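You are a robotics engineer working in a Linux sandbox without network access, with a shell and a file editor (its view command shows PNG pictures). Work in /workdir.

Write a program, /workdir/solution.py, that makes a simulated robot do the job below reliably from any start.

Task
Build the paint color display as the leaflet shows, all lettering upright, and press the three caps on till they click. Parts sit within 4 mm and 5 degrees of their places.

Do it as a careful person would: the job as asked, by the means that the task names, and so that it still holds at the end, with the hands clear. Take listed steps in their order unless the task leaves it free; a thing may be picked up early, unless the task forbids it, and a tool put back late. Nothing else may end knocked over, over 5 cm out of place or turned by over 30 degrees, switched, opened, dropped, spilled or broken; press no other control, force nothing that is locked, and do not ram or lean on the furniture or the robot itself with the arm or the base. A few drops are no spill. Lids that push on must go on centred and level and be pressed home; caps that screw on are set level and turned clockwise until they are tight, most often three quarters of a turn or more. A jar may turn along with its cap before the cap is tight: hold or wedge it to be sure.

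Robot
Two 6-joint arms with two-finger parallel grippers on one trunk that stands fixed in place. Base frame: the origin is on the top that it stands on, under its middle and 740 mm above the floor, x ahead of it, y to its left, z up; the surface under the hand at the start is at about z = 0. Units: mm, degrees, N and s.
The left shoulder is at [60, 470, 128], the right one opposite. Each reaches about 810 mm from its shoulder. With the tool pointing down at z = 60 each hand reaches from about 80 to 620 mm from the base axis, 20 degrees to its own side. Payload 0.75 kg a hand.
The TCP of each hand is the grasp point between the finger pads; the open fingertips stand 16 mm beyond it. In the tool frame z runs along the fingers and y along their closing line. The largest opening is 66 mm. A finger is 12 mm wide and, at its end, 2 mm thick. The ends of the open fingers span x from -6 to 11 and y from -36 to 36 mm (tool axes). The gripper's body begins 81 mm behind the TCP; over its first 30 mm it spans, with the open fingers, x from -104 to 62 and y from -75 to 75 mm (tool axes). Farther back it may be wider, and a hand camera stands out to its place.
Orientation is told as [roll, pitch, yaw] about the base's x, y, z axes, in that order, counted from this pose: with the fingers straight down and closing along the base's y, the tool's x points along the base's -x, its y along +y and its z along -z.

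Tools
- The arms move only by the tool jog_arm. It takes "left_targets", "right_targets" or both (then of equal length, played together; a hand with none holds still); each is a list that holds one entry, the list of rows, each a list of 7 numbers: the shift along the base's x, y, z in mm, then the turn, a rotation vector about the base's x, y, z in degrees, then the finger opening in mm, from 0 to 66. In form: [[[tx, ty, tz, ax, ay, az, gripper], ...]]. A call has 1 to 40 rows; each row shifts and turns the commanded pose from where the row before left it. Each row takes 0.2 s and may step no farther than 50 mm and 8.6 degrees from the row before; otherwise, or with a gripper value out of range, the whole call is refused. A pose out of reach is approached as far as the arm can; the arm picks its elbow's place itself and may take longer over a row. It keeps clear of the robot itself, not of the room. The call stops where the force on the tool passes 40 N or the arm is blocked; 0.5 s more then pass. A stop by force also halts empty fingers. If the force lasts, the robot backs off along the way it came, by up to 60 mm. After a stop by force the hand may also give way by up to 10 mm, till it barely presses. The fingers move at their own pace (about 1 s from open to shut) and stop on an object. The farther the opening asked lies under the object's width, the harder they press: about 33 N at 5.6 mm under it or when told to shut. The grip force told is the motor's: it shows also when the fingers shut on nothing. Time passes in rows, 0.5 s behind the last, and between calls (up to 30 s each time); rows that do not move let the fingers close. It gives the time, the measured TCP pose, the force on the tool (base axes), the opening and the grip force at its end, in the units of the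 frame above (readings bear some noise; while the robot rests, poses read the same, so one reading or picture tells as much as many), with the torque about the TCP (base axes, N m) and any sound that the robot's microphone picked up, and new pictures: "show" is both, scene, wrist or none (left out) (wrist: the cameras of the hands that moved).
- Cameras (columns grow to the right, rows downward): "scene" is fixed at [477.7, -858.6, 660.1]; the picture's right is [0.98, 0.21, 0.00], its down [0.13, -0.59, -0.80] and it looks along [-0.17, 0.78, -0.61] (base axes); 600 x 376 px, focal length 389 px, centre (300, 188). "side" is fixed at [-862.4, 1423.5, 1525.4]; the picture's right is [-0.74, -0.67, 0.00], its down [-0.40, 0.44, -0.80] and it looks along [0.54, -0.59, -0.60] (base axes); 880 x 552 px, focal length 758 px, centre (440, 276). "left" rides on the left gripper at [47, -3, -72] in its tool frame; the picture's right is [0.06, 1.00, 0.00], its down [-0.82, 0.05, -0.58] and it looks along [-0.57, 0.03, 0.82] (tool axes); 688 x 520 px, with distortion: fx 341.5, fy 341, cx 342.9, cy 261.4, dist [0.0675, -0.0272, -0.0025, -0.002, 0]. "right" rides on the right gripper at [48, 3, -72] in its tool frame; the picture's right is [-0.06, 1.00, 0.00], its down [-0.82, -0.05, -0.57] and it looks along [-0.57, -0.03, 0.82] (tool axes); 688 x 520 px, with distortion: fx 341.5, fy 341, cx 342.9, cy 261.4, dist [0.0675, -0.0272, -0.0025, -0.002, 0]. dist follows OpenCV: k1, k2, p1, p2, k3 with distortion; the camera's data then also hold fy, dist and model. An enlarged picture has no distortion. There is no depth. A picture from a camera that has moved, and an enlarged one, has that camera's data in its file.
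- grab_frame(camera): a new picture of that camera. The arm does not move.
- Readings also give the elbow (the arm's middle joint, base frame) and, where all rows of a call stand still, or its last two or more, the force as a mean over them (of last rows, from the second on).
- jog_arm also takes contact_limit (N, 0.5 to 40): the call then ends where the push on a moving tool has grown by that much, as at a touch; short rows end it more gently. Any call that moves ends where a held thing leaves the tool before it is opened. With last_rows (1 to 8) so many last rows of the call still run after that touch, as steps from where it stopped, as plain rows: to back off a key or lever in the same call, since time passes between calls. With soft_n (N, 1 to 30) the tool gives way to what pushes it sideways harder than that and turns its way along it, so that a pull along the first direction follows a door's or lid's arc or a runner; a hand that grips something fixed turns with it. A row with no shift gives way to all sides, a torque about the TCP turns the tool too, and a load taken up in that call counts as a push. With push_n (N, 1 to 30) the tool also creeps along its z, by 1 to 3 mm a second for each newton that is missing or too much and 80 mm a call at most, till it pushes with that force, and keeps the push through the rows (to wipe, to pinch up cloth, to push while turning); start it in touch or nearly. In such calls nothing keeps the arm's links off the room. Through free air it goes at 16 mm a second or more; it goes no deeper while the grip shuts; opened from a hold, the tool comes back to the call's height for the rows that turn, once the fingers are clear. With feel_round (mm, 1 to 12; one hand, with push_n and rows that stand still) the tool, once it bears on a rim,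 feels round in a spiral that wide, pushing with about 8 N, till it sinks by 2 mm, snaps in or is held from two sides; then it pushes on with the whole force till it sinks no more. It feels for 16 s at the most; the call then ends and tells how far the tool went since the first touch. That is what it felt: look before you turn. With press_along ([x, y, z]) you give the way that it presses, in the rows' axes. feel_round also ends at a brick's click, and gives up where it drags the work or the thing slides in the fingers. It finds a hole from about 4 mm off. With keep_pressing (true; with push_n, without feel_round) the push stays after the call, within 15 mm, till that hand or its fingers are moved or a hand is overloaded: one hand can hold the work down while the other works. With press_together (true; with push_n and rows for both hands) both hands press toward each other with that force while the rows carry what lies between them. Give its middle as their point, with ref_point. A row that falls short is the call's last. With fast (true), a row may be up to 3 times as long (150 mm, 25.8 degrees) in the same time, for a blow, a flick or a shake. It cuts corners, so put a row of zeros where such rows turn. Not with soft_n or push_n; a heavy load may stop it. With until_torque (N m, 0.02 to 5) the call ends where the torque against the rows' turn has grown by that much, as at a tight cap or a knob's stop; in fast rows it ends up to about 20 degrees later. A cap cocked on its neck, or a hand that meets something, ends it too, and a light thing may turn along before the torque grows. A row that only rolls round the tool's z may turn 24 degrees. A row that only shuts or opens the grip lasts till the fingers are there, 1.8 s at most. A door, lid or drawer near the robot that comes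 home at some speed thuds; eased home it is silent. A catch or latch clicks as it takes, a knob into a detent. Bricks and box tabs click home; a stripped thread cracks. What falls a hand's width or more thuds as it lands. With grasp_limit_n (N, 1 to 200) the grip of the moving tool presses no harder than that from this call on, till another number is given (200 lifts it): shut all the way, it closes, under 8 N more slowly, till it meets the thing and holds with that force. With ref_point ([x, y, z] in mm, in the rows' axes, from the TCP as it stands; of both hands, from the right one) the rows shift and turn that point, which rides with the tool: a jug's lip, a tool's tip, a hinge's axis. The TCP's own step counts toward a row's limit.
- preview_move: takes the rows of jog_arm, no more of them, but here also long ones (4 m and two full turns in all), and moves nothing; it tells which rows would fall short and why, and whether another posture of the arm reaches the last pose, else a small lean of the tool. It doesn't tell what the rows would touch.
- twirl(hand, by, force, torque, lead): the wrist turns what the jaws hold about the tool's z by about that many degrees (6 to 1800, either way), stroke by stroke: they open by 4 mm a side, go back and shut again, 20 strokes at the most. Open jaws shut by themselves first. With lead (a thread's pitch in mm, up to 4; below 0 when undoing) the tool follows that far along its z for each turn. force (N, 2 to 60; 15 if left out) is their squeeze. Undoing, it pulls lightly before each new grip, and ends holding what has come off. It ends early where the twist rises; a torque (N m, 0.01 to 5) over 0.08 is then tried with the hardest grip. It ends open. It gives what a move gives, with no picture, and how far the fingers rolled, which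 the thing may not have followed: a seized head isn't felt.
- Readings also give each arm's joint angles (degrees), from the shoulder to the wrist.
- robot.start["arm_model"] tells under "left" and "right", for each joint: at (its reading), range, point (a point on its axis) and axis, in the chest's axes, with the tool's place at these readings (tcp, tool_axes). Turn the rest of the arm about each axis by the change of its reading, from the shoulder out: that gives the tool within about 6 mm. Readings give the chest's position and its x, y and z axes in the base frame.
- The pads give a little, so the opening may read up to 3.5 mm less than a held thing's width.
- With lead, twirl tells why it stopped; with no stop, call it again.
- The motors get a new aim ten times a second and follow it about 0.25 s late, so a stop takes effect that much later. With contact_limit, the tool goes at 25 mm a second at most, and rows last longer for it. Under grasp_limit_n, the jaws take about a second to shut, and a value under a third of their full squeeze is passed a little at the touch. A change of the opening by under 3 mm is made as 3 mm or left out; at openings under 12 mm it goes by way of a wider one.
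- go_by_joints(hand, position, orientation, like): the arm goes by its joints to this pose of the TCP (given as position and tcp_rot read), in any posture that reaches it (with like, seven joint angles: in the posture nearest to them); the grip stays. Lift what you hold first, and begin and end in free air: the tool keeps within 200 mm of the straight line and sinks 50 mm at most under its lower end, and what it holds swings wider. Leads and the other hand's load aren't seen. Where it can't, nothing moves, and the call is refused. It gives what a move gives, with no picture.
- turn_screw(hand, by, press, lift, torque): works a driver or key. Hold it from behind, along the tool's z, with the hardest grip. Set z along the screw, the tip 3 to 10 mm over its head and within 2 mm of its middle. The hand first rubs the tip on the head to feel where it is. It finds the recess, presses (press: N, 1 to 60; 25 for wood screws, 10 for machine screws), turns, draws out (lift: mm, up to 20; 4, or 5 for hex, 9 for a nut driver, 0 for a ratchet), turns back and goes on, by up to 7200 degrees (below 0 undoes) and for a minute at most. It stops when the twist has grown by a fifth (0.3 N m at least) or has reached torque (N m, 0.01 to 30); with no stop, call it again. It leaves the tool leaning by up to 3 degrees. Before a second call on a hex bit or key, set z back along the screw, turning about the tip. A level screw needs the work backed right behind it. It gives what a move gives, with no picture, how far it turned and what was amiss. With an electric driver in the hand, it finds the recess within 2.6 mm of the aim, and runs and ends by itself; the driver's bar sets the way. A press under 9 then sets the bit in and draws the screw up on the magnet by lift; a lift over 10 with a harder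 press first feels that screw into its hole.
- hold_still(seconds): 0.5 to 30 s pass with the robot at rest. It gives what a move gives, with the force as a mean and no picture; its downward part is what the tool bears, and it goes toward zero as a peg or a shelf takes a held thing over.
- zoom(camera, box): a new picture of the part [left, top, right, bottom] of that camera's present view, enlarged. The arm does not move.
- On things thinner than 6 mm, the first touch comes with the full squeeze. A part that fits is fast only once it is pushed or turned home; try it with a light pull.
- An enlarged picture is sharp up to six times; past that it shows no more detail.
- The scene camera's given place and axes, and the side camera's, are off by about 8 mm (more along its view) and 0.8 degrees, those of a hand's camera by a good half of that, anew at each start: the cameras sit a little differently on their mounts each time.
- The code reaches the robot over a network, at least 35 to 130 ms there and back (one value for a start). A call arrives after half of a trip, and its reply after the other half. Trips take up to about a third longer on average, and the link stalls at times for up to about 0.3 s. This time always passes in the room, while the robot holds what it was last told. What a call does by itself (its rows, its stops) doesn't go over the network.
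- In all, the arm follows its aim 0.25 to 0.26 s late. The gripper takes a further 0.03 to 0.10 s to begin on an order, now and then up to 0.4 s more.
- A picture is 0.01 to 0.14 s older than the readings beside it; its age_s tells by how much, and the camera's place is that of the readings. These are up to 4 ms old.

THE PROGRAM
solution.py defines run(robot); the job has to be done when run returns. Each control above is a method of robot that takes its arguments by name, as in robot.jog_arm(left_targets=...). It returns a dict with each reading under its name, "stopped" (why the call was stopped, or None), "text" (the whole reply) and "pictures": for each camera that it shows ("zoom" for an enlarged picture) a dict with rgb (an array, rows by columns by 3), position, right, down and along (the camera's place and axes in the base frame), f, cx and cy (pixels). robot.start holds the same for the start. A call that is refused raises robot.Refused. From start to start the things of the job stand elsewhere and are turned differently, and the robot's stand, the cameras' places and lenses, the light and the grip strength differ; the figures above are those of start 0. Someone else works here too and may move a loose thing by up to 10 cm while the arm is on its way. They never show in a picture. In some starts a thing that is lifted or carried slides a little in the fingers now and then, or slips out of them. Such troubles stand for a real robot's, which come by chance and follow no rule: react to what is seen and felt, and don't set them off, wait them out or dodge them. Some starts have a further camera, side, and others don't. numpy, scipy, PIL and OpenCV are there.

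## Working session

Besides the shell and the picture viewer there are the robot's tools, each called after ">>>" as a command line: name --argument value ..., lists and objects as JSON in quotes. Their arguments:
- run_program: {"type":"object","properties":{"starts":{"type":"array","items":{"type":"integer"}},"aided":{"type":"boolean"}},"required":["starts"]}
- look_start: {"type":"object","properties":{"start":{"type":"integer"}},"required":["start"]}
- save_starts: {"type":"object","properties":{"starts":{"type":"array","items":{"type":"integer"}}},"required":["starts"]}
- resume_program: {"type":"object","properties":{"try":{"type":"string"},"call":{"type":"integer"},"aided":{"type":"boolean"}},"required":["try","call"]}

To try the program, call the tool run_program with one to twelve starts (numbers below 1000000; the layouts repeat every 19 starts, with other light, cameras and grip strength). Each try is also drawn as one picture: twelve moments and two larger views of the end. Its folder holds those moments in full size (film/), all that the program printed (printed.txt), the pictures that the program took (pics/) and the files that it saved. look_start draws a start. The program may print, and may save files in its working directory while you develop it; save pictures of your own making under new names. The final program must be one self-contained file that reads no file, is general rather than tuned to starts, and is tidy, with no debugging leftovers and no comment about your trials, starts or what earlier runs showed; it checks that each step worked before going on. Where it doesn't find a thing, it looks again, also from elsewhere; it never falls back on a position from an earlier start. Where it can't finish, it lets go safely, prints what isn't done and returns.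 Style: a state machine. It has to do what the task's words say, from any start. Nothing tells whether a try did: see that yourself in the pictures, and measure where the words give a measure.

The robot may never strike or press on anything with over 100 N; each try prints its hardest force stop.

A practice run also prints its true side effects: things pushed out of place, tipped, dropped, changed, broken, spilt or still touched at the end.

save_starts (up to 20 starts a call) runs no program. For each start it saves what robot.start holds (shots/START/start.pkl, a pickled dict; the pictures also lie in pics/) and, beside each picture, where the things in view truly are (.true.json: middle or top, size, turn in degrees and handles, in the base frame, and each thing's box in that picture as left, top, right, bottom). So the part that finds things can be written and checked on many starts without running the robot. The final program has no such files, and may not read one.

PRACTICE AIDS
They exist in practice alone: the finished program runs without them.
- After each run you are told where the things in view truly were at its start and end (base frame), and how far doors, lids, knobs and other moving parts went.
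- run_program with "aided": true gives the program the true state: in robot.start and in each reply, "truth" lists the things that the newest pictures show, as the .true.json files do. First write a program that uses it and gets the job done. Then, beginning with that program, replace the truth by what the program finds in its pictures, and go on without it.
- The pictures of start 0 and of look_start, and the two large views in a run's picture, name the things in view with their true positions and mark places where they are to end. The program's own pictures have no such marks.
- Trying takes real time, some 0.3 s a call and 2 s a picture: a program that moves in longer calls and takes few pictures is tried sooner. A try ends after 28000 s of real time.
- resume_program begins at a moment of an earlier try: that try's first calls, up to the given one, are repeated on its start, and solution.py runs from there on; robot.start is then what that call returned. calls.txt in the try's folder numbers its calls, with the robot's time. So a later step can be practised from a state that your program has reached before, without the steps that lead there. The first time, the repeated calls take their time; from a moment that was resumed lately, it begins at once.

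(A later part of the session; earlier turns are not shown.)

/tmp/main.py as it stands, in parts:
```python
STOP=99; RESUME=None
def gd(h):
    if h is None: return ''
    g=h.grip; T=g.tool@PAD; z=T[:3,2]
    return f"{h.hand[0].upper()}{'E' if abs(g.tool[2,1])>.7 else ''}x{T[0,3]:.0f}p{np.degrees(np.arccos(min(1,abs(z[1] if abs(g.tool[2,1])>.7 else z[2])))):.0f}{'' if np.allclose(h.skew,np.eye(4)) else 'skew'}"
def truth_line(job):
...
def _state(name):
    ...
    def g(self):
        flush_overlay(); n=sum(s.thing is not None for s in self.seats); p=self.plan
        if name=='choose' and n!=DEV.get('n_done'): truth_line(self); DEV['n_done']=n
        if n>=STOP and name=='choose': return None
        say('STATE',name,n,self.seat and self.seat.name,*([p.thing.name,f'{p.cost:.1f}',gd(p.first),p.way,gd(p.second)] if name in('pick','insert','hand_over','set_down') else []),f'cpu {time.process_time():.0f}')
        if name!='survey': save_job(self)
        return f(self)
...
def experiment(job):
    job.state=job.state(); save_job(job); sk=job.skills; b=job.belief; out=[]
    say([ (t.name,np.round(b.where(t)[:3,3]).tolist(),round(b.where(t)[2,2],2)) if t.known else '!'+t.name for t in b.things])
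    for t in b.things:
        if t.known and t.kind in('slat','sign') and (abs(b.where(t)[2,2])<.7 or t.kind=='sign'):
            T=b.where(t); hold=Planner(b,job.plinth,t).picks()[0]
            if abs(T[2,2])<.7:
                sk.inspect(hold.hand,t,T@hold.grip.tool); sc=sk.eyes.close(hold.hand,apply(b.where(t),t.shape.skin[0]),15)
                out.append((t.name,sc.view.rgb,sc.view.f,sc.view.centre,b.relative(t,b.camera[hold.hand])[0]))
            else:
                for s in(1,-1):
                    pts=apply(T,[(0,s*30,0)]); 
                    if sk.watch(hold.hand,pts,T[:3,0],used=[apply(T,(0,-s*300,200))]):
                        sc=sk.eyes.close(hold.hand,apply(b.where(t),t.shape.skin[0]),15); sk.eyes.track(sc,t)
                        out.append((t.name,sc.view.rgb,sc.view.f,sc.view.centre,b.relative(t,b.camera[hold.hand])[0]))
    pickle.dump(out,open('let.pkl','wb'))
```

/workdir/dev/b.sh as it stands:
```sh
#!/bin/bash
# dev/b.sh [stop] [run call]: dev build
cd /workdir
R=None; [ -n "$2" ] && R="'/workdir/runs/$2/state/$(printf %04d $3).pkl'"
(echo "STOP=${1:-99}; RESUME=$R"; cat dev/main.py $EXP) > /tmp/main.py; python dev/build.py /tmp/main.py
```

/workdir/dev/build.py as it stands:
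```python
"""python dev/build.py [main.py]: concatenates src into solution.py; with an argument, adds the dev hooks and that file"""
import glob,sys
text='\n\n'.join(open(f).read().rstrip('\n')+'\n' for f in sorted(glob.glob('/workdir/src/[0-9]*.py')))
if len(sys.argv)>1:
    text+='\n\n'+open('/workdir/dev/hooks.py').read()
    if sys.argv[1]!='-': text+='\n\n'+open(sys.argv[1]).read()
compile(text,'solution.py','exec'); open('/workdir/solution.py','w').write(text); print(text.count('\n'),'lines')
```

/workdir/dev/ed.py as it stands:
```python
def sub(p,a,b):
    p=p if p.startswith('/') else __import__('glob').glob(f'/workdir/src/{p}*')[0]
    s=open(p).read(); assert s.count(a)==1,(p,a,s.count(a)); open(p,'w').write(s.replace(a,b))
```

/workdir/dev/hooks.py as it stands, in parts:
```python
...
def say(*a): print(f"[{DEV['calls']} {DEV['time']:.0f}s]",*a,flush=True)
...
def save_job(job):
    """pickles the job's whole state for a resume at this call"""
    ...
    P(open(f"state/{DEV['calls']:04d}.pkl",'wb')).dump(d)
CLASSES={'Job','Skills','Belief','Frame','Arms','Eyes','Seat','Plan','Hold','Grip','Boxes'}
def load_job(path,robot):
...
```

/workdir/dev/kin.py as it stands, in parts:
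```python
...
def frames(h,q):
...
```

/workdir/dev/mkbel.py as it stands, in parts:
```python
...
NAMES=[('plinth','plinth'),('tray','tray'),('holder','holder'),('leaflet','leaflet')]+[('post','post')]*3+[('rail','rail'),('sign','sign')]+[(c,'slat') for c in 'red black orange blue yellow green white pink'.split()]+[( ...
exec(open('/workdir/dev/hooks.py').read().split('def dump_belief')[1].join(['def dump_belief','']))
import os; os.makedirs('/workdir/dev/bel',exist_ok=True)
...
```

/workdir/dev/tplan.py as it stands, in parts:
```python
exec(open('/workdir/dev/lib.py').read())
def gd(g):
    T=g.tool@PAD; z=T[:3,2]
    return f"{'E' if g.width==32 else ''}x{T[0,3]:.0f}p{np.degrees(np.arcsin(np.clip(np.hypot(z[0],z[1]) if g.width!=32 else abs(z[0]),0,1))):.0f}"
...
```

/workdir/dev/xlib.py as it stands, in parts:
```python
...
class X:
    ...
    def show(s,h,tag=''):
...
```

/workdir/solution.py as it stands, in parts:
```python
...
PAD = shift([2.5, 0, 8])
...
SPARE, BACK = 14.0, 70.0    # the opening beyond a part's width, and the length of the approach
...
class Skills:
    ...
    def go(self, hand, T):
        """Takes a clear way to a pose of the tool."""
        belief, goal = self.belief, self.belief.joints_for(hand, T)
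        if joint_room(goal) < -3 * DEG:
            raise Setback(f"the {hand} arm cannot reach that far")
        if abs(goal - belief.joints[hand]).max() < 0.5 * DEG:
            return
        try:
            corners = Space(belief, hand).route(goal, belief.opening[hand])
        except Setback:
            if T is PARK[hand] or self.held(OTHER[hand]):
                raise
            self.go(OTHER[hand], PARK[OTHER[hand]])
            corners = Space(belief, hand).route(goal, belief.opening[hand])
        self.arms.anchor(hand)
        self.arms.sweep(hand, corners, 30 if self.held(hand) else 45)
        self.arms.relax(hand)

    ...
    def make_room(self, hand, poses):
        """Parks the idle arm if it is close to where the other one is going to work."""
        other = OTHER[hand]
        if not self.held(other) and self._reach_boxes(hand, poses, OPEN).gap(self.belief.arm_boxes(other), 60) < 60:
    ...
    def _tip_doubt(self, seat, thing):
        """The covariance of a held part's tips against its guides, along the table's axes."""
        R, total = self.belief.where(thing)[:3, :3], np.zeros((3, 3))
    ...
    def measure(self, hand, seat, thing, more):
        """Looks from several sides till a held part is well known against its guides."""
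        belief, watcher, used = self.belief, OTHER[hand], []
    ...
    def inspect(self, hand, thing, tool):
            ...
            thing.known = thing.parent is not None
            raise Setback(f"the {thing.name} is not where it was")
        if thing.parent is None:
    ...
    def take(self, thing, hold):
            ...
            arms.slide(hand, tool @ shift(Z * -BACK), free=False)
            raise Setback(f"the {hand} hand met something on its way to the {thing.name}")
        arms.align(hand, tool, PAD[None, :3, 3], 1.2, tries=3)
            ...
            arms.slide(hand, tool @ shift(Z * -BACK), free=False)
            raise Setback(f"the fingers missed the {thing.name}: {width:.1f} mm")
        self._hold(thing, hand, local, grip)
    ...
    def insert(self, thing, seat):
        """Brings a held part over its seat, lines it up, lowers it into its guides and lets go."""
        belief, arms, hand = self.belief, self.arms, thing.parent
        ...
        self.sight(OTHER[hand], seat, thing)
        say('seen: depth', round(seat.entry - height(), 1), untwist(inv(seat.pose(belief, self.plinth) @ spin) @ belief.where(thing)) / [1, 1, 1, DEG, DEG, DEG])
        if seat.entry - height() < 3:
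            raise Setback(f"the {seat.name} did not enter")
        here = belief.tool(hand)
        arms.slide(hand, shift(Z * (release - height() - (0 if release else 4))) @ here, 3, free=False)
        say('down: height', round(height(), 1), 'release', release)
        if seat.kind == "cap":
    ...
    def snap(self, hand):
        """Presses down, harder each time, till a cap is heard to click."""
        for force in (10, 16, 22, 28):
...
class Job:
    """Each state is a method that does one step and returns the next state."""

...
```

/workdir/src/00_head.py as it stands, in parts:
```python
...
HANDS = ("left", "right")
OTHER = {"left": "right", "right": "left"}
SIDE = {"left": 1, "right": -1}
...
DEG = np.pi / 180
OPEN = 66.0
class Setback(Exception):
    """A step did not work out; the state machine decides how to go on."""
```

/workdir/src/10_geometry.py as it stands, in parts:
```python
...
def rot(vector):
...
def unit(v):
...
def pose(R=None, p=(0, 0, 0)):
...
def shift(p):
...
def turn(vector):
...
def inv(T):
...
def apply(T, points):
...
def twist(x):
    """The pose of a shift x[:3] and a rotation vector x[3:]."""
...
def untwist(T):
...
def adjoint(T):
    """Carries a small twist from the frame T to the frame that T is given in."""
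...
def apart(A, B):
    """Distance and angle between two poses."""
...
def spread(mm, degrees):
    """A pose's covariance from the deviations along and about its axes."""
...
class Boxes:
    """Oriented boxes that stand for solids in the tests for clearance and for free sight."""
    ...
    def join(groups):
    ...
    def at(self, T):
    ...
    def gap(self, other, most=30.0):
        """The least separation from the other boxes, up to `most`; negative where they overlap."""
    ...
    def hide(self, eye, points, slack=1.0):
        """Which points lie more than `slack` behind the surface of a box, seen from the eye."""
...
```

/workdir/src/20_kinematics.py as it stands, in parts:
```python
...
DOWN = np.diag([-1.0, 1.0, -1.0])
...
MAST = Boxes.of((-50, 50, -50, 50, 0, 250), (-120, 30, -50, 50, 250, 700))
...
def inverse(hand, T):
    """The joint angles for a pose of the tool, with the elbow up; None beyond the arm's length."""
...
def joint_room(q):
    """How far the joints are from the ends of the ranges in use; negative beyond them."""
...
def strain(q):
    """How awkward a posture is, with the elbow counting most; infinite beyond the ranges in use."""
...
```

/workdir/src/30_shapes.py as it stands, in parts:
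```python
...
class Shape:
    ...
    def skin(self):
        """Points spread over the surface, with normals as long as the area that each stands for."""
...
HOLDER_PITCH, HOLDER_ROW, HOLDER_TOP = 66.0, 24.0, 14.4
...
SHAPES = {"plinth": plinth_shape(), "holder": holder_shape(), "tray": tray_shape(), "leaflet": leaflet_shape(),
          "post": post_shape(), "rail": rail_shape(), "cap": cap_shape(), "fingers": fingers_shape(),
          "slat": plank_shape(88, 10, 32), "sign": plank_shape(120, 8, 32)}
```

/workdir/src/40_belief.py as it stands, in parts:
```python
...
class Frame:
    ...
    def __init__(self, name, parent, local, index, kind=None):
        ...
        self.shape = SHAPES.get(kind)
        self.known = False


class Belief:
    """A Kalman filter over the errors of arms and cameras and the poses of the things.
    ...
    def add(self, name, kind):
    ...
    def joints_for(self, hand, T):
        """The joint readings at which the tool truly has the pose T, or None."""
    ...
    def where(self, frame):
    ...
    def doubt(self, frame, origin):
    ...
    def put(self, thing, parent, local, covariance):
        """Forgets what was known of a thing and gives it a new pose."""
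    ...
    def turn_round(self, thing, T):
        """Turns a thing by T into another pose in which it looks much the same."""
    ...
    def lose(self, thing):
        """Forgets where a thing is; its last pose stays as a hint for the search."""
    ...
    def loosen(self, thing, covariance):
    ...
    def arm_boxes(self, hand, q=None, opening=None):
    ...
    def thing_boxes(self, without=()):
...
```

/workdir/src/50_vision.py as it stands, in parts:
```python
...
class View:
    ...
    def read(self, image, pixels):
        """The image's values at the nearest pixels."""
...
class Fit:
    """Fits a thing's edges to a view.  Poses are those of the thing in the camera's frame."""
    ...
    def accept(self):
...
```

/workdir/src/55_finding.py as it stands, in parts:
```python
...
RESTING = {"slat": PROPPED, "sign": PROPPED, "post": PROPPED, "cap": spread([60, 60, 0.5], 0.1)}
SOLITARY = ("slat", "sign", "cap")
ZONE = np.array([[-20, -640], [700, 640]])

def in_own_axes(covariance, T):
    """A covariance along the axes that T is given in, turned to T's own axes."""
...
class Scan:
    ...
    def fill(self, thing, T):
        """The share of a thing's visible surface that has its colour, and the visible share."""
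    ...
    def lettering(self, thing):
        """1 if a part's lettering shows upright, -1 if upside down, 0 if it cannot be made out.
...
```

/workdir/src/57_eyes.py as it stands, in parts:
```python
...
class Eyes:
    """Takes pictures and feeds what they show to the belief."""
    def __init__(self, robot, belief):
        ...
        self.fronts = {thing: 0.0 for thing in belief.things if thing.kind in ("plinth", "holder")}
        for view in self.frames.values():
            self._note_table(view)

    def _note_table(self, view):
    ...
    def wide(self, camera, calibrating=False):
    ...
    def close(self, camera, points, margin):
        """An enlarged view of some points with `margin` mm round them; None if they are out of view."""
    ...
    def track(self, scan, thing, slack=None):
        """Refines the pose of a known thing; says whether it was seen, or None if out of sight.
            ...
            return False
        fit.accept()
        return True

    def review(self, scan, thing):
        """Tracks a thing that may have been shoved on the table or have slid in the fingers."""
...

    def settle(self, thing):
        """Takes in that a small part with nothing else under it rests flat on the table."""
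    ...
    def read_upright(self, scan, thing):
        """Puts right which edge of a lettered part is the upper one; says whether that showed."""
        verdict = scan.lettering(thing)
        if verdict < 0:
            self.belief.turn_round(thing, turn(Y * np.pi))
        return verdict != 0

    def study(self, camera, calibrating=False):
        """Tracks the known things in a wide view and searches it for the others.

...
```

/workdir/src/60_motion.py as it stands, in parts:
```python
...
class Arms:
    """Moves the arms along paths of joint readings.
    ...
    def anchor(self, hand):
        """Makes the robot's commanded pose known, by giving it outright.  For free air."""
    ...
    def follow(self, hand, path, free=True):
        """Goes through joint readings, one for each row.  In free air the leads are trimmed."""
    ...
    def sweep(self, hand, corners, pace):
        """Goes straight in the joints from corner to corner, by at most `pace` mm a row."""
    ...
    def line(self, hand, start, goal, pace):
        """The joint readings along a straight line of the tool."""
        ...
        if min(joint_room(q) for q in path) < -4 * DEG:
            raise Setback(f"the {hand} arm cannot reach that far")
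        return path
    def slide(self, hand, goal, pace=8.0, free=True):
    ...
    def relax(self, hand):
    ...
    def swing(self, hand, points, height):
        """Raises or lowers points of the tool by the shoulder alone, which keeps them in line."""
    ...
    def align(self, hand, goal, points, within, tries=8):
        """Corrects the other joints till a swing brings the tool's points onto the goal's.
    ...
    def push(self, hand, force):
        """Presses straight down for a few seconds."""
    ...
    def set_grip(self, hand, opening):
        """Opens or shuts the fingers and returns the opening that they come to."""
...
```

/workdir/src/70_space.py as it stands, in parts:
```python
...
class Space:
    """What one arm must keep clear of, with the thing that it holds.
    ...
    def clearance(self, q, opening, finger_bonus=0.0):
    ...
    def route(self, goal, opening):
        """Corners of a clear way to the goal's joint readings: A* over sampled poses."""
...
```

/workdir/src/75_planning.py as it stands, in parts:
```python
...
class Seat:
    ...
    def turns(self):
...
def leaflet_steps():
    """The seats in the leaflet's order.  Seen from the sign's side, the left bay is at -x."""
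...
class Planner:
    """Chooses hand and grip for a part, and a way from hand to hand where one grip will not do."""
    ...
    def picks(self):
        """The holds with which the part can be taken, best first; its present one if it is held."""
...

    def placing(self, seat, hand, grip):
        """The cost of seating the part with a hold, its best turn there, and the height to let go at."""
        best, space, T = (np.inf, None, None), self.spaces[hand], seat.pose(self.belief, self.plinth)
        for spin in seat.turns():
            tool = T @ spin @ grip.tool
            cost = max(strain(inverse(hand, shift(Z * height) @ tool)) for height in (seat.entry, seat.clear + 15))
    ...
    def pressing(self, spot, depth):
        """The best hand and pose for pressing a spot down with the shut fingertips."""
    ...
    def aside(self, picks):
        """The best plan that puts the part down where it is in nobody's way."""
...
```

```bash
cd /workdir; cat >> dev/lib.py <<'E'
def heading(T): return np.arctan2(T[1, 0], T[0, 0])
E
cat > src/80_skills.py <<'E'
# ---------------------------------------------------------------------------- getting about and looking

SURVEY = [(220, 60, 300, 10, 0), (330, 130, 290, 8, 0), (120, 170, 300, 12, -80), (130, 290, 310, 22, 0),
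          (280, 300, 300, 15, 0), (260, 500, 300, 17, 20), (430, 470, 280, 14, 0), (430, 280, 270, 5, 0)]
PARK = {hand: pose(DOWN, [250, 430 * SIDE[hand], 300]) for hand in HANDS}


class Scout:
    """Moves the arms through free space and brings their cameras to bear."""

    def __init__(self, robot):
        self.belief = belief = Belief(robot.start)
        self.plinth, _, holder, _ = (belief.add(name, name) for name in ("plinth", "tray", "holder", "leaflet"))
        self.seats = leaflet_steps()
        self.parts = [belief.add(seat.name, seat.kind)
                      for seat in sorted(self.seats, key=lambda seat: -SHAPES[seat.kind].size.max())]
        for k, post in enumerate(part for part in self.parts if part.kind == "post"):
            belief.put(post, holder, shift([(k - 1) * HOLDER_PITCH, HOLDER_ROW, 93 - HOLDER_TOP]),
                       spread([0.7, 0.7, 0.3], [0.5, 0.5, 1.0]))
            post.known = False
        self.arms, self.eyes = Arms(robot, belief), Eyes(robot, belief)
        self.fixed_cameras = [camera for camera in belief.camera if camera not in HANDS]
        self.rng = np.random.default_rng(0)

    def held(self, hand):
        return next((thing for thing in self.parts if thing.parent == hand), None)

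    def go(self, hand, T):
        """Takes a clear way to a pose of the tool."""
        belief, goal = self.belief, self.belief.joints_for(hand, T)
        if joint_room(goal) < -3 * DEG:
            raise Setback(f"the {hand} arm cannot reach that far")
        if abs(goal - belief.joints[hand]).max() < 0.5 * DEG:
            return
        try:
            corners = Space(belief, hand).route(goal, belief.opening[hand])
        except Setback:
            if T is PARK[hand] or self.held(OTHER[hand]):
                raise
            self.go(OTHER[hand], PARK[OTHER[hand]])
            corners = Space(belief, hand).route(goal, belief.opening[hand])
        self.arms.anchor(hand)
        self.arms.sweep(hand, corners, 30 if self.held(hand) else 45)
        self.arms.relax(hand)

    def go_with(self, hand, T, opening):
        """Goes to a pose with an empty hand and sets its opening, at whichever end is the safe one."""
        if opening < self.belief.opening[hand] - 1.5:
            self.arms.set_grip(hand, opening)
        self.go(hand, T)
        if opening > self.belief.opening[hand] + 1.5:
            self.arms.set_grip(hand, opening)

    def park(self):
        for hand in sorted(HANDS, key=lambda hand: -self.belief.tool(hand)[1, 3] * SIDE[hand]):
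            self.go(hand, PARK[hand])

    def reach_boxes(self, hand, poses):
        joints = [self.belief.joints_for(hand, T) for T in poses]
        return Boxes.join(self.belief.arm_boxes(hand, q, OPEN) for q in joints if q is not None)

    def make_room(self, hand, poses):
        """Parks the idle arm if it is close to where the other one is going to work."""
        other = OTHER[hand]
        if not self.held(other) and self.reach_boxes(hand, poses).gap(self.belief.arm_boxes(other), 60) < 60:
            self.go(other, PARK[other])

    def withdraw(self, hand):
        """Backs an empty hand away from what is near it, by the way that leaves most room."""
        belief, tool = self.belief, self.belief.tool(hand)
        space, best = Space(belief, hand), (-np.inf, None)
        for way in (-tool[:3, 2], Z, unit(Z - tool[:3, 2])):
            path = [belief.joints_for(hand, shift(way * far) @ tool) for far in (8, 16, 25, 35, 45)]
            if min(joint_room(q) for q in path) > -3 * DEG:
                rooms = [space.clearance(q, belief.opening[hand]) for q in path]
                best = max(best, (min(rooms) + 0.3 * min(rooms[-1], 15), way), key=lambda entry: entry[0])
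        if best[1] is not None:
            self.arms.slide(hand, shift(best[1] * 45) @ tool, 8, free=False)

    def lift(self, hand, least=0.0):
        """Raises a held part until it is free of its guides."""
        belief, tool, space = self.belief, self.belief.tool(hand), Space(self.belief, hand)
        goals = [shift(Z * height) @ tool for height in np.arange(least, 170, 10)]
        goal = next((T for T in goals if space.load.at(T).gap(space.solids) > 6), goals[0])
        if apart(tool, goal)[0] > 1:
            self.arms.slide(hand, goal, 5, free=False)

    def survey(self, again=False):
        """Looks over the table with all cameras; a second time from other poses, till all is found."""
        belief = self.belief
        self.park()
        for camera in self.fixed_cameras if again else []:
            self.eyes.study(camera)
        for hand in ("right", "left"):
            for place in SURVEY:
                x, y, z, pitch, yaw = self.rng.normal(place, np.array([30, 30, 10, 6, 25]) * again)
                T = pose(rot(Z * yaw * SIDE[hand] * DEG) @ rot(Y * pitch * DEG) @ DOWN, [x, y * SIDE[hand], z])
                if not (again and all(thing.known for thing in belief.things)) and Space(belief, hand).cost(T, OPEN) < np.inf:
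                    self.go_with(hand, T, OPEN)
                    self.eyes.study(hand, calibrating=True)
            self.go(hand, PARK[hand])
        for camera in [] if again else self.fixed_cameras:
            self.eyes.study(camera, calibrating=True)

    def search_round(self, thing):
        """Looks at the table round the place where a thing was last known to be."""
        points, used = np.array([[*self.belief.where(thing)[:2, 3], 25]]), []
        for hand in sorted(HANDS, key=lambda hand: -points[0, 1] * SIDE[hand]) * 2:
            if not thing.known and self.watch(hand, points, np.diag([1, 1, 0]), used):
                self.eyes.study(hand)

    def _viewpoints(self, hand, points, shunned, used, more):
        """Poses from which a hand's camera sees the points anew, and across the shunned directions."""
        belief, target, options = self.belief, points.mean(0), []
        things, robot = belief.thing_boxes(), Boxes.join([belief.arm_boxes(OTHER[hand]), MAST])
        for azimuth, elevation, far in itertools.product(np.arange(0, 360, 20) * DEG, np.array([12, 28, 45, 62]) * DEG,
                                                         (200, 270, 360, 470)):
            ray = -rot(Z * azimuth) @ rot(Y * -elevation) @ X
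            eye, level = target - far * ray, unit(np.cross(Z, ray))
            shown = 1 - (things.hide(eye, points, 16) | robot.hide(eye, points, 3)).mean()
            worth = shown ** 2 * (1.1 - ray @ shunned @ ray) * 450 / (far + 250)
            worth *= np.prod([0.5 for place in used if ray @ unit(target - place) > 0.9])
            for slant, roll in itertools.product((12 * DEG, 27 * DEG), np.arange(0, 360, 60) * DEG):
                R = rot(ray * roll) @ np.c_[np.cross(level, ray), level, ray] @ rot(Y * slant)
                T = pose(R, eye - R @ belief.mount[hand][:3, 3])
                q = inverse(hand, T)
                if joint_room(q) > 4 * DEG:
                    options.append((worth - 0.03 * (strain(q) + abs(q - belief.joints[hand]).max()), T))
        space = Space(belief, hand, more=more)
        for _, T in sorted(options, key=lambda option: -option[0])[:600]:
            q = belief.joints_for(hand, T)
            if joint_room(q) > 0 and space.clearance(q, OPEN) > 22:
                yield T

    def watch(self, hand, points, shunned, used, more=()):
        """Brings a hand's camera to bear on some points and notes its place; says whether it could."""
        belief = self.belief
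        for T in itertools.islice(self._viewpoints(hand, points, shunned, used, more), 0, 12, 3):
            try:
                Space(belief, hand).route(belief.joints_for(hand, T), belief.opening[hand])
            except Setback:
                continue
            self.go_with(hand, T, OPEN)
            used.append(belief.where(belief.camera[hand])[:3, 3])
            return True
        return False

    def watch_thing(self, hand, thing, used):
        """Brings a hand's camera to bear on a thing's broad side."""
        T = self.belief.where(thing)
        shunned = T[:3, :3] @ np.diag([0, 0, 1] if thing.kind == "post" else [1, 0, 0.6]) @ T[:3, :3].T
        return self.watch(hand, apply(T, thing.shape.skin[0][:12]), shunned * (thing.kind != "cap"), used)
E
cat > src/85_handling.py <<'E'
# ---------------------------------------------------------------------------- handling the parts

class Worker(Scout):
    """Picks, passes, sets down, inserts and presses; raises a Setback where that does not work."""

    def examine(self, hand, thing):
        """Measures a loose or held part with a hand's camera; says whether it was made out."""
        belief, eyes = self.belief, self.eyes
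        if thing.parent in HANDS:
            seen = eyes.review(eyes.wide(hand), thing)
        else:
            scan, unseen = eyes.study(hand)
            seen = thing not in unseen and eyes.review(scan, thing)
        scan = eyes.close(hand, apply(belief.where(thing), thing.shape.skin[0]), 15)
        seen = scan and eyes.track(scan, thing) or seen
        if seen and thing.parent is None:
            eyes.settle(thing)
        if seen and scan and thing.kind in LETTERED:
            eyes.read_upright(scan, thing)
        return seen and thing not in eyes.unread

    def _stand_off(self, hand, thing, tool):
        """Goes to where the hand's camera sees a part from behind the pose for taking it."""
        belief, space = self.belief, Space(self.belief, hand, other_arm=thing.parent in HANDS)
        points = apply(inv(tool) @ belief.where(thing), thing.shape.skin[0])
        backs = [tool @ shift([share * np.clip(points[:, 0].max() - 32, 0, 95), 0, -BACK]) for share in (1, 0.5, 0)]
        back = next((T for T in backs if space.cost(T, 38.0) < 3), backs[-1])
        self.make_room(hand, [tool, back])
        q = belief.joints_for(hand, back)
        self.go_with(hand, back, next((wide for wide in (OPEN, 50.0) if q is not None and space.clearance(q, wide) > 10), 38.0))

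    def _locate(self, hand, thing):
        """Looks at a part from other sides, and gives it up for lost if it does not show."""
        used = [self.belief.where(self.belief.camera[hand])[:3, 3]]
        for _ in range(2):
            if self.watch_thing(hand, thing, used) and self.examine(hand, thing):
                return
        holder = thing.parent
        if holder not in (None, self.plinth, *HANDS) and holder in self.eyes.study(hand)[1]:
            for lost in self.belief.things:
                lost.known &= holder not in (lost, lost.parent)
        elif holder not in HANDS:
            self.belief.lose(thing)
        raise Setback(f"the {thing.name} is not where it was")

    def take(self, thing, hold):
        """Grips a part that rests somewhere or is in the other hand, unless it has moved too far."""
        belief, arms, hand, grip = self.belief, self.arms, hold.hand, hold.grip
        planned, giver, opening = belief.where(thing) @ grip.tool @ hold.skew, thing.parent, grip.width + hold.spare

        def moved():
            far, turned = apart(planned, belief.where(thing) @ grip.tool @ hold.skew)
            return far > 14 or turned > 12 * DEG

        if giver in HANDS:
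            belief.loosen(thing, in_own_axes(spread([1.5, 0.1, 1.5], [0.2, 2.5, 0.2]), thing.local))
        self._stand_off(hand, thing, planned)
        if not self.examine(hand, thing):
            self._locate(hand, thing)
            if not moved():
                self._stand_off(hand, thing, planned)
                self.examine(hand, thing)
        if moved():
            return
        tool, pad = belief.where(thing) @ grip.tool @ hold.skew, PAD[None, :3, 3]
        arms.set_grip(hand, opening)
        corners = [belief.tool(hand), tool @ shift(Z * -55), tool @ shift(Z * -24), shift(Z * 4) @ tool]
        legs = [arms.line(hand, *corners[k:k + 2], pace) for k, pace in enumerate((14, 9, 5))]
        if hold.spare < SPARE or not np.allclose(hold.skew, np.eye(4)):
            arms.follow(hand, legs[0] + legs[1])
            arms.align(hand, corners[2], pad, 0.8)
            arms.slide(hand, corners[3], 3)
        else:
            arms.follow(hand, sum(legs, []))
        if apart(belief.tool(hand), corners[3])[0] > 7:
            raise Setback(f"the {hand} hand met something on its way to the {thing.name}")
        arms.align(hand, tool, pad, 1.2, tries=3)
        arms.swing(hand, pad, (tool @ PAD)[2, 3])
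        miss = untwist(inv(belief.tool(hand) @ inv(hold.skew)) @ belief.where(thing) @ grip.tool)
        width = arms.set_grip(hand, 0.0)
        if not grip.width - 4.5 < width < grip.width + 2:
            arms.set_grip(hand, opening)
            raise Setback(f"the fingers missed the {thing.name}")
        local = twist(miss * [1, 0, 1, 0, 1, 0]) @ inv(grip.tool)    # the fingers centre and square it
        belief.put(thing, hand, local, in_own_axes(spread([1.0, 0.15, 1.0], [0.4, 2.0, 0.4]), local))
        thing.width = width
        if giver in HANDS:
            arms.set_grip(giver, belief.opening[giver] + SPARE)
            arms.slide(giver, belief.tool(giver) @ shift(Z * -50), 8, free=False)
        else:
            self.lift(hand, 38.0)

    def note_losses(self):
        """Gives up for lost what has slipped out of the fingers."""
        for thing in self.parts:
            if thing.parent in HANDS and self.belief.opening[thing.parent] < thing.width - 3:
                print(f"the {thing.name} has slipped out")
                self.belief.lose(thing)

    def back_off(self):
        """Gets both hands free of whatever they are touching or close to."""
        for hand in HANDS:
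            if self.held(hand):
                self.lift(hand)
            elif Space(self.belief, hand).clearance(self.belief.joints[hand], self.belief.opening[hand]) < 8:
                self.withdraw(hand)

    def set_down(self, thing, spot):
        belief, arms, hand = self.belief, self.arms, thing.parent
        tool, pad = spot @ inv(thing.local), PAD[None, :3, 3]
        self.make_room(hand, [tool])
        self.go(hand, shift(Z * 35) @ tool)
        arms.slide(hand, shift(Z * 5) @ tool, 6)
        arms.align(hand, tool, pad, 3.0, tries=2)
        arms.swing(hand, pad, (tool @ PAD)[2, 3] - 3)
        arms.relax(hand)
        rested = shift((belief.where(thing) - spot)[:3, 3] * [1, 1, 0]) @ spot
        arms.set_grip(hand, belief.opening[hand] + SPARE)
        belief.put(thing, None, rested, in_own_axes(spread([2.5, 2.5, 0.3], [0.2, 0.2, 2.5]), rested))
        self.withdraw(hand)

    def _guides(self, seat):
        return [post.thing for post in seat.posts] or [self.plinth]

    def _tip_doubt(self, seat, thing):
        """The covariance of a held part's tips against its guides, along the table's axes."""
        R, guides, total = self.belief.where(thing)[:3, :3], self._guides(seat), np.zeros((3, 3))
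        for tip, guide in zip(seat.tips, (guides[0], guides[-1])):
            J = R @ adjoint(shift(-tip))[:3]
            total += J @ self.belief.doubt(thing, guide) @ J.T / len(seat.tips)
        return total

    def _mouths(self, seat):
        return apply(shift(Z * seat.entry) @ seat.pose(self.belief, self.plinth), seat.tips)

    def _track_display(self, scan):
        """Tracks plinth, posts and rail; says whether any of them was seen."""
        frame = [self.plinth] + [seat.thing for seat in self.seats if seat.thing and seat.kind in ("post", "rail")]
        return any([self.eyes.track(scan, thing) for thing in frame])

    def sight(self, camera, seat, thing):
        """Measures a held part and the display in enlarged views; says whether both were seen."""
        belief, seen = self.belief, False
        T, mouths = belief.where(thing), self._mouths(seat)
        cuts = [np.vstack([apply(T, thing.shape.skin[0]), mouths])]
        if thing.kind == "post" and camera in HANDS:
            cuts.append(np.vstack([apply(T, seat.tips), mouths]))
        for points in cuts:
            scan = self.eyes.close(camera, points, 28)
            if scan:
                seen |= all([self._track_display(scan), self.eyes.review(scan, thing)])
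        return seen

    def _measure(self, hand, seat, thing, more):
        """Looks from several sides till a held part is well known against its guides."""
        belief, watcher, used = self.belief, OTHER[hand], []
        seen = int(self.sight(self.fixed_cameras[0], seat, thing))
        for attempt in range(4):
            sizes, ways = np.linalg.eigh(self._tip_doubt(seat, thing) * np.outer([1, 1, 0.5], [1, 1, 0.5]))
            if attempt >= 2 and seen >= 2 and sizes[-1] < 0.7 ** 2:
                break
            points = np.vstack([apply(belief.where(thing), [*seat.tips, (0, 0, 0)]), self._mouths(seat)])
            if self.watch(watcher, points, np.outer(ways[:, -1], ways[:, -1]), used, more):
                if self.sight(watcher, seat, thing):
                    seen += 1
                else:
                    self.eyes.study(watcher)
        if not seen:
            raise Setback(f"the {seat.name} is not seen over its place")

    def insert(self, thing, seat):
        """Brings a held part over its seat, lines it up, lowers it into its guides and lets go."""
        belief, arms, hand = self.belief, self.arms, thing.parent

        def placing(spins):
            planner = Planner(belief, self.plinth, thing)
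            cost, spin, release = planner.placing(seat, hand, planner.picks()[0].grip, spins)
            if cost == np.inf:
                raise Setback(f"the {seat.name} cannot be seated as it is held")
            return spin, release

        def tool_at(height):
            return shift(Z * height) @ seat.pose(belief, self.plinth) @ spin @ inv(thing.local)

        def tips():
            return apply(thing.local, seat.tips)

        def height():
            return (apply(belief.tool(hand), tips()) - self._mouths(seat))[:, 2].mean() + seat.entry

        spin, release = placing(seat.turns())
        poses, arms.heard = [tool_at(h) for h in (seat.clear + 15, release)], ""
        self.make_room(hand, poses)
        self.go(hand, poses[0])
        belief.loosen(thing, in_own_axes(spread([1.0, 0.05, 1.0], [0.1, 2.0, 0.1]), thing.local))
        self._measure(hand, seat, thing, [self.reach_boxes(hand, poses)])
        spin, release = placing([spin])
        if apart(belief.tool(hand), tool_at(seat.clear + 15))[0] > 25:
            raise Setback(f"the place for the {seat.name} has moved")
        if seat.clear > seat.entry:
            arms.align(hand, tool_at(seat.clear), tips(), 1.0)
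        arms.slide(hand, tool_at(seat.entry + 7), 4)
        arms.align(hand, tool_at(seat.entry), tips(), 0.8)
        self.sight(OTHER[hand], seat, thing)
        miss = arms.align(hand, tool_at(seat.entry), tips(), 0.45)
        say('aligned', round(miss, 2), 'h', round(height() - seat.entry, 1), 'sd', np.sqrt(np.diag(self._tip_doubt(seat, thing))))
        arms.swing(hand, tips(), self._mouths(seat)[0, 2] - 7)
        self.sight(OTHER[hand], seat, thing)
        say('seen: depth', round(seat.entry - height(), 1), untwist(inv(seat.pose(belief, self.plinth) @ spin) @ belief.where(thing)) / [1, 1, 1, DEG, DEG, DEG])
        if seat.entry - height() < 3:
            raise Setback(f"the {seat.name} did not enter")
        arms.slide(hand, shift(Z * ((release or -4) - height())) @ belief.tool(hand), 3, free=False)
        say('down: height', round(height(), 1), 'release', release)
        if seat.kind == "cap":
            self._snap(hand)
        elif not release and height() > 2.5:
            arms.push(hand, 8)
        if height() > seat.entry - 5:
            raise Setback(f"the {seat.name} does not go down")
        arms.relax(hand)
        arms.set_grip(hand, belief.opening[hand] + 1.5 + seat.play)
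        belief.put(thing, self.plinth, inv(belief.where(self.plinth)) @ seat.pose(belief, self.plinth) @ spin,
                   spread([0.5, 0.5, 0.5], [0.7, 0.7, 1.0]))
        self.withdraw(hand)

    @property
    def clicked(self):
        return "snap" in self.arms.heard

    def _snap(self, hand):
        """Presses down, harder each time, till a cap is heard to click."""
        for force in (10, 16, 22, 28):
            if not self.clicked:
                self.arms.push(hand, force)

    def offset(self, thing, seat):
        """How far a part lies from its seat: shift and turn along the plinth's axes."""
        T = inv(self.belief.where(self.plinth)) @ seat.pose(self.belief, self.plinth)
        return untwist(min((inv(T) @ thing.local @ spin for spin in seat.turns()), key=lambda T: -np.trace(T)))

    def behold(self, thing, seat, watcher):
        """Looks for a part in its guides, at any height; says whether it is there."""
        belief, used = self.belief, []
        home = shift(-self.offset(thing, seat)[2] * Z) @ thing.local
        ways = [shift(Z * height) @ home for height in np.arange(0, seat.entry + 5, 4)]
        for attempt in range(4):
            hand = watcher if attempt < 3 else OTHER[watcher]
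            if attempt and not self.watch_thing(hand, thing, used):
                continue
            scan = self.eyes.close(hand, apply(belief.where(thing), thing.shape.skin[0]), 35)
            if scan and (self._track_display(scan) or attempt) and self.eyes.find_among(scan, thing, ways):
                return True
        return False

    def press(self, thing, seat):
        """Presses a part home with the shut fingertips, on its higher end; gives the hand used."""
        belief, arms, offset = self.belief, self.arms, self.offset(thing, seat)
        T, size = belief.where(thing), thing.shape.size
        along = -np.sign(offset[4]) * min(size[0] / 2 - 22, 60) * (abs(offset[4]) > DEG and seat.kind != "cap")
        spot = T[:3, 3] + belief.where(self.plinth)[:3, 0] * along + Z * size[2] / 2
        hand, tool = Planner(belief, self.plinth, thing).pressing(spot, 8)
        tip = FINGERTIP[None, :3, 3]
        self.make_room(hand, [tool])
        self.go_with(hand, shift(Z * 25) @ tool, 0.0)
        arms.slide(hand, shift(Z * 6) @ tool, 5)
        arms.align(hand, tool, tip, 0.8)
        arms.swing(hand, tip, spot[2] - 2)
        if seat.kind == "cap":
            self._snap(hand)
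        else:
            arms.slide(hand, shift(Z * -10) @ belief.tool(hand), 2, free=False)
        self.withdraw(hand)
        return hand
E
cat > src/90_job.py <<'E'
# ---------------------------------------------------------------------------- the state machine

class Job:
    """Each state is a method that does one step and returns the next state."""

    PATIENCE = 14    # how many tries and setbacks one part may cost

    def __init__(self, robot):
        self.robot, self.worker = robot, Worker(robot)
        self.belief, self.plinth, self.seats = self.worker.belief, self.worker.plinth, self.worker.seats
        self.plan, self.watcher = None, None
        self.strays, self.failed, self.effort = [], [], collections.Counter()
        self.state = self.survey

    def run(self):
        while self.state:
            try:
                self.state = self.state()
            except (Setback, self.robot.Refused) as trouble:
                print(trouble)
                self.state = {self.let_go: self.finish, self.finish: self.report}.get(self.state, self.recover)

    @property
    def seat(self):
        """The first seat that is still empty."""
        return next((seat for seat in self.seats if seat.thing is None), None)

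    def _loose(self):
        seated = [seat.thing for seat in self.seats]
        return [thing for thing in self.worker.parts if thing.known and thing not in seated]

    def _held(self):
        return self.worker.held("left") or self.worker.held("right")

    def _planner(self, thing, **options):
        return Planner(self.belief, self.plinth, thing, failed=self.failed, **options)

    def _later(self, thing):
        """A planner for the time when the display has grown to where a part is due."""
        due = max(k for k, seat in enumerate(self.seats) if seat.name == thing.name)
        T = self.belief.where(self.plinth)
        return self._planner(thing, more=[SHAPES[seat.kind].boxes.at(T @ seat.place) for seat in self.seats[:due]])

    def _aside(self, thing):
        return self._later(thing).aside(self._planner(thing).picks())

    @staticmethod
    def _ease(planner):
        return min([hold.cost for hold in planner.picks()], default=50.0)

    def _hindrance(self, thing):
        """A loose part that rests on the given one, or else keeps the fingers from it."""
        boxes = thing.shape.boxes.at(self.belief.where(thing))
        near = {other: other.shape.boxes.at(self.belief.where(other)) for other in self._loose()
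                if other is not thing and other.kind != "post"}
        for other, its in near.items():
            if its.centre[0, 2] > boxes.centre[0, 2] + 3 and its.gap(boxes.at(shift(Z * 12))) < -2:
                return other
        if self.plan.cost > 12:
            ease = self._ease(self._planner(thing))
            return next((other for other, its in near.items() if its.gap(boxes, 60) < 60
                         and self._ease(self._planner(thing, without=[other])) < ease - 3), None)
        return None

    # -- the states

    def survey(self):
        self.worker.survey()
        for _ in range(2):
            if not all(thing.known for thing in self.belief.things):
                self.worker.survey(again=True)
        self.belief.surveyed = True
        return self.look_ahead if self.plinth.known else self.let_go

    def look_ahead(self):
        """Notes the parts that the growing display would hem in."""
        plinth = self.plinth.shape.boxes.at(self.belief.where(self.plinth))
        for thing in self._loose():
            if thing.kind != "post" and thing.shape.boxes.at(self.belief.where(thing)).gap(plinth, 100) < 100:
                if self._ease(self._later(thing)) > max(self._ease(self._planner(thing)) + 1.5, 3.0):
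                    self.strays.append(thing)
        return self.choose

    def choose(self):
        """Decides what to do next, from what the hands hold and which seat is next."""
        self.worker.note_losses()
        seat, held = self.seat, self._held()
        if seat is None:
            return self.finish
        if self.effort["tries"] > self.PATIENCE:
            return self.let_go
        due = [thing for thing in self._loose() if thing.name == seat.name]
        if held:
            self.plan = self._planner(held).plan(seat) if held in due and held not in self.strays else self._aside(held)
        elif not due or self.effort["searches"] < 1 and not all(thing.known for thing in self.belief.things):
            return self.search
        elif self.strays:
            self.plan = self._aside(self.strays[0])
            if self.plan.cost == np.inf or not self.plan.thing.known:
                self.strays.pop(0)
                return self.choose
        else:
            self.plan = min((self._planner(thing).plan(seat) for thing in due), key=lambda plan: plan.cost)
        hindrance = None if held else self._hindrance(self.plan.thing)
        if hindrance and self.effort[hindrance] < 2:
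            self.effort[hindrance] += 1
            self.strays.insert(0, hindrance)
            return self.choose
        if self.plan.cost == np.inf:
            raise Setback(f"no way to move the {self.plan.thing.name}")
        return {"seat": self.insert, "air": self.hand_over, "table": self.set_down}[self.plan.way] if held else self.pick

    def search(self):
        self.effort.update(searches=1, tries=3)
        for thing in self.belief.things:
            if not thing.known and thing.parent is None and thing.local[:3, 3].any():
                self.worker.search_round(thing)
        if not all(thing.known for thing in self.belief.things):
            self.worker.survey(again=True)
        return self.choose

    def pick(self):
        self.effort["tries"] += 1
        self.worker.take(self.plan.thing, self.plan.first)
        return self.choose

    def hand_over(self):
        self.effort["tries"] += 1
        giver = self.plan.first
        self.worker.make_room(giver.hand, [self.plan.place @ giver.grip.tool])
        self.worker.go(giver.hand, self.plan.place @ giver.grip.tool)
        self.worker.take(self.plan.thing, self.plan.second)
        return self.choose

    def set_down(self):
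        self.worker.set_down(self.plan.thing, self.plan.place)
        if self.plan.thing in self.strays:
            self.strays = [thing for thing in self.strays if thing is not self.plan.thing]
            self.effort["tries"] -= 1
        return self.choose

    def insert(self):
        self.watcher = OTHER[self.plan.thing.parent]
        self.worker.insert(self.plan.thing, self.seat)
        return self.check

    def check(self):
        """A cap has to have clicked; any other part has to be seen in its seat."""
        seat, thing, worker = self.seat, self.plan.thing, self.worker
        if not (seat.kind == "cap" and worker.clicked):
            if not worker.behold(thing, seat, self.watcher):
                self.belief.lose(thing)
                raise Setback(f"the {seat.name} is not in its place")
            offset = worker.offset(thing, seat)
            say('CHECK', offset / [1, 1, 1, DEG, DEG, DEG])
            if seat.kind == "cap" or np.linalg.norm(offset[:3]) > 3 or np.linalg.norm(offset[3:]) > 4 * DEG:
                self.effort.update(tries=1, presses=1)
                print(f"the {seat.name} is not home yet")
                return self.press if seat.kind != "post" and self.effort["presses"] % 3 else self.choose
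        seat.thing, self.failed, self.effort = thing, [], collections.Counter()
        return self.choose

    def press(self):
        self.watcher = OTHER[self.worker.press(self.plan.thing, self.seat)]
        return self.check

    def recover(self):
        """After a setback: notes what was lost, gets the hands free, and shuns the hold that failed."""
        self.effort["tries"] += 1
        if self.effort["tries"] > self.PATIENCE + 2:
            return self.let_go
        if self.plan and self.plan.first:
            self.failed.append(self.plan.second if self.plan.way == "air" and self._held() else self.plan.first)
        self.worker.note_losses()
        self.worker.back_off()
        return self.choose if self.belief.surveyed else self.survey

    def let_go(self):
        """Puts down what is still held."""
        held = self._held()
        plan = held and self._aside(held)
        if plan and plan.cost < np.inf:
            self.worker.set_down(held, plan.place)
        return self.finish

    def finish(self):
        self.worker.park()
        return self.report

    def report(self):
        missing = [seat.name for seat in self.seats if seat.thing is None]
        print("not done: " + ", ".join(missing) if missing else "the display is built")


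def run(robot):
    Job(robot).run()
E
cat > /tmp/e.py <<'E'
exec(open('/workdir/dev/ed.py').read())
sub('75','''    def placing(self, seat, hand, grip):''','''    def placing(self, seat, hand, grip, spins=None):''')
sub('75','''        for spin in seat.turns():
            tool = T''','''        for spin in spins or seat.turns():
            tool = T''')
sub('40','''        self.known = False


class Belief''','''        self.known, self.width = False, 0.0    # the width is the fingers' opening while they hold it


class Belief''')
sub('55','''SOLITARY = ("slat", "sign", "cap")
''','''SOLITARY, LETTERED = ("slat", "sign", "cap"), ("slat", "sign")
''')
sub('57','''        for view in self.frames.values():
            self._note_table(view)
''','''        self.unread = set()    # lying parts whose upper edge is not known yet
        for view in self.frames.values():
            self._note_table(view)
''')
sub('57','''        fit.accept()
        for content in''','''        fit.accept()
        if thing.kind in LETTERED and rested[2, 2] < 0.5:
            self.unread.add(thing)
        for content in''')
sub('57','''        """Puts right which edge of a lettered part is the upper one; says whether that showed."""
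        verdict = scan.lettering(thing)
        if verdict < 0:
            self.belief.turn_round(thing, turn(Y * np.pi))
        return verdict != 0
''','''        """Puts right which edge of a lettered part is the upper one, if the lettering shows."""
        verdict = scan.lettering(thing)
        if verdict:
            self.unread.discard(thing)
        if verdict < 0:
            self.belief.turn_round(thing, turn(Y * np.pi))
''')
sub('57','''    def settle(self, thing):''','''    def find_among(self, scan, thing, places):
        """Finds a part at its believed pose or at one of some others in its parent's frame."""
        belief, believed = self.belief, thing.local
        fills = [scan.fill(thing, belief.where(thing.parent) @ T) for T in places]
        best = max(range(len(places)), key=lambda k: fills[k][0] * (fills[k][1] > 0.3) - 0.004 * k)
        say('among', best, np.round(fills[0], 2), np.round(fills[best], 2))
        if fills[best][0] < 0.6 or fills[best][1] < 0.3:
            return False
        thing.local = places[best]
        fit = Fit(scan, thing, spread([0.3, 0.3, 3.0], [0.5, 2.0, 0.5]))
        if fit.run() > 0.5 and fit.surprise < 5 and np.linalg.inv(fit.information + np.linalg.inv(fit.prior))[2, 2] < 1:
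            fit.accept()
            return True
        say('among: no', fit.support, fit.count)
        thing.local = believed
        return False

    def settle(self, thing):''')
sub('/workdir/dev/hooks.py',"sk=job.skills;","sk=job.worker;")
sub('/workdir/dev/hooks.py',"CLASSES={'Job','Skills',","CLASSES={'Job','Worker',")
sub('/workdir/dev/main.py',"""{'' if np.allclose(h.skew,np.eye(4)) else 'skew'}""","""{'' if np.allclose(h.skew,np.eye(4)) else 'skew'}{'tight' if h.spare<SPARE else ''}""")
sub('/workdir/dev/main.py',"if n>=STOP and name=='choose': return None","if n>=STOP and name=='choose': return None\n        if name=='look_ahead': say('FOUND',[t.name for t in self.belief.things if not t.known],{t.name:round(v) for t,v in self.worker.eyes.fronts.items()},[t.name for t in self.worker.eyes.unread])")
sub('/workdir/dev/main.py',"        say('STATE',","        if name!='choose': say('STATE',")
sub('/workdir/dev/main.py',"if name!='survey': save_job(self)","if name not in('survey','choose'): save_job(self)")
sub('/workdir/dev/main.py',"self.seat and self.seat.name,*(","self.seat and self.seat.name,*[t.name+'?' for t in self.strays],*(")
E
python /tmp/e.py; sed -i 's/sk=job.skills/sk=job.worker/' /tmp/exp.py; sed -i "s/^def gd(g):/def say(*a): pass\ndef gd(g):/" dev/tplan.py; python -m pyflakes --version 2>/dev/null; dev/b.sh; (python dev/tplan.py 0 1 2 3 4 5 6 7 8 9 > /tmp/t1.txt 2>&1 &  python dev/tplan.py 10 11 12 13 14 15 16 17 18 > /tmp/t2.txt 2>&1; wait); cat /tmp/t1.txt /tmp/t2.txt | sed -E 's/ [a-z]+:[0-2]\.[0-9][LR]E?x-?[0-9]+p[0-9]+(h[0-9]+)?\b( |$)/ /g; s/ [a-z]+:[0-2]\.[0-9][LR]E?x-?[0-9]+p[0-9]+(h[0-9]+)?( |$)/ /g' | cut -c1-330
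```

```text
2414 lines
0 19s red:2.3Lx-10p36h95 black:4.4Lx30p24>air>REx-15p0h37 blue:2.7Lx0p0>table>Rx-20p24h43 pink:1.7Lx-10p12>table>Rx-10p24 sign:2.8Rx0p0>table>Rx-55p60
1 23s red:3.0Lx-20p36h88 black:3.2Lx0p0>table>Rx10p12h59 green:2.5Lx10p48h46 pink:1.6Lx0p24>table>Rx0p12 sign:2.8Rx0p0>table>Lx55p60
2 16s red:2.0Lx10p12h59 black:3.2Lx-10p24>table>Rx-10p12h59 green:1.8Lx10p36h46 cap:0.5Lx0p15 sign:2.8Rx0p0>table>Lx55p60
3 13s red:2.3Lx-20p24h73 black:2.9Lx0p0>table>Rx10p12h59 green:2.8Lx-10p36h46 cap:1.0Rx0p45 
4 13s red:2.0Lx10p24h88 black:2.9Lx30p12>table>Rx-10p12h59 green:1.9Lx-10p48h39 cap:0.5Lx0p15 sign:2.8Rx0p0>table>Rx-55p60
5 25s red:2.8Lx0p0>table>Rx-10p12h59 black:2.9Lx10p36>table>Rx10p12h59 orange:2.2Lx0p12>table>Rx10p12h28 white:1.8Rx10p48h14 cap:0.5Rx0p0 sign:4.1REx0p15>air>Lx55p60
6 18s red:2.7Lx-10p36h95 black:2.8Lx0p0>table>Rx10p12h59 green:1.5Lx0p0>table>Rx10p12 pink:1.7Lx-20p36>table>Rx0p12 sign:2.8Rx0p0>table>Lx55p60
7 11s red:1.8Rx-20p24h73 black:3.4Rx30p12>table>Rx10p12h59 green:1.5Lx10p36h46 cap:0.5Lx0p15 
8 15s red:1.5Lx-10p12h59 yellow:0.3Lx-10p12 rail:0.7Lx0p30 
9 12s red:2.5Lx-10p0h73 black:3.1Lx-10p24h88 green:1.0Lx0p24h33 cap:0.9Rx0p30 sign:3.1Rx0p15>table>Lx55p60
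10 20s red:1.8Rx-10p12h59 black:2.9Lx0p0>table>Rx-10p12h59 orange:3.0Lx10p48h78 blue:2.2Lx30p0>table>Rx-10p12h28 green:1.5Lx0p0>table>Rx-10p12 pink:1.5Lx0p12>table>Rx0p0 sign:2.8Rx0p0>table>Lx55p60
11 11s red:1.3Lx-10p12h59 yellow:0.1Lx-10p12 rail:0.5Lx0p15 
12 19s red:2.7Rx-10p36h110 orange:2.3Lx-20p36>table>Rx-10p12h28 yellow:4.2LEx30p0>air>Rx-10p24h33 white:1.7Lx0p0>table>Rx10p0 cap:0.5Rx0p15 sign:2.8Rx0p0>table>Lx55p60
13 10s red:1.3Lx-10p12h59 yellow:0.1Lx10p12 rail:1.8Rx60p15 sign:3.3Rx0p15>table>Lx-55p60
14 14s red:1.3Lx10p12h59 yellow:0.1Lx-10p12 rail:0.5Lx0p15 cap:2.2Rx0p15>table>Lx0p0 
15 16s red:4.7LEx15p0>air>REx-15p15h37 black:2.8Lx0p24>table>Rx-10p12h59 green:2.9Lx10p60h46 cap:0.5Rx0p15 sign:3.9Rx0p15>table>Rx-55p60
16 19s red:1.7Lx-10p12h59 blue:2.7Lx10p12>table>Rx20p24h35 pink:0.6Lx10p36 sign:4.4LEx0p0>air>Rx-55p60
17 9s red:1.3Lx-10p12h59 yellow:0.1Lx0p0 rail:0.4Lx0p0 
18 8s red:1.3Lx-10p12h59 yellow:0.2Lx10p12 rail:0.5Lx0p15 
```

```bash
cd /workdir; cat > /tmp/e.py <<'E'
exec(open('/workdir/dev/ed.py').read())
sub('85','''    def offset(self, thing, seat):
        """How far a part lies from its seat: shift and turn along the plinth's axes."""
        T = inv(self.belief.where(self.plinth)) @ seat.pose(self.belief, self.plinth)
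        return untwist(min((inv(T) @ thing.local @ spin for spin in seat.turns()), key=lambda T: -np.trace(T)))
''','''    def _home(self, thing, seat):
        """The seat's pose in the plinth's frame, turned the way that the part is."""
        T = inv(self.belief.where(self.plinth)) @ seat.pose(self.belief, self.plinth)
        return min((T @ spin for spin in seat.turns()), key=lambda home: apart(home, thing.local)[1])

    def offset(self, thing, seat):
        """The shift and turn of a part from its seat."""
        return untwist(inv(self._home(thing, seat)) @ thing.local)
''')
sub('85','''        home = shift(-self.offset(thing, seat)[2] * Z) @ thing.local
        ways = [shift(Z * height) @ home for''','''        ways = [shift(Z * height) @ self._home(thing, seat) for''')
sub('85','''        spot = T[:3, 3] + belief.where(self.plinth)[:3, 0] * along + Z * size[2] / 2
''','''        spot = apply(T, [along, 0, size[2] / 2])
''')
sub('/workdir/dev/build.py',"compile(text","else: text=''.join(l for l in text.splitlines(True) if not l.lstrip().startswith('say('))\ncompile(text")
E
python /tmp/e.py; dev/b.sh
```

```text
2417 lines
```

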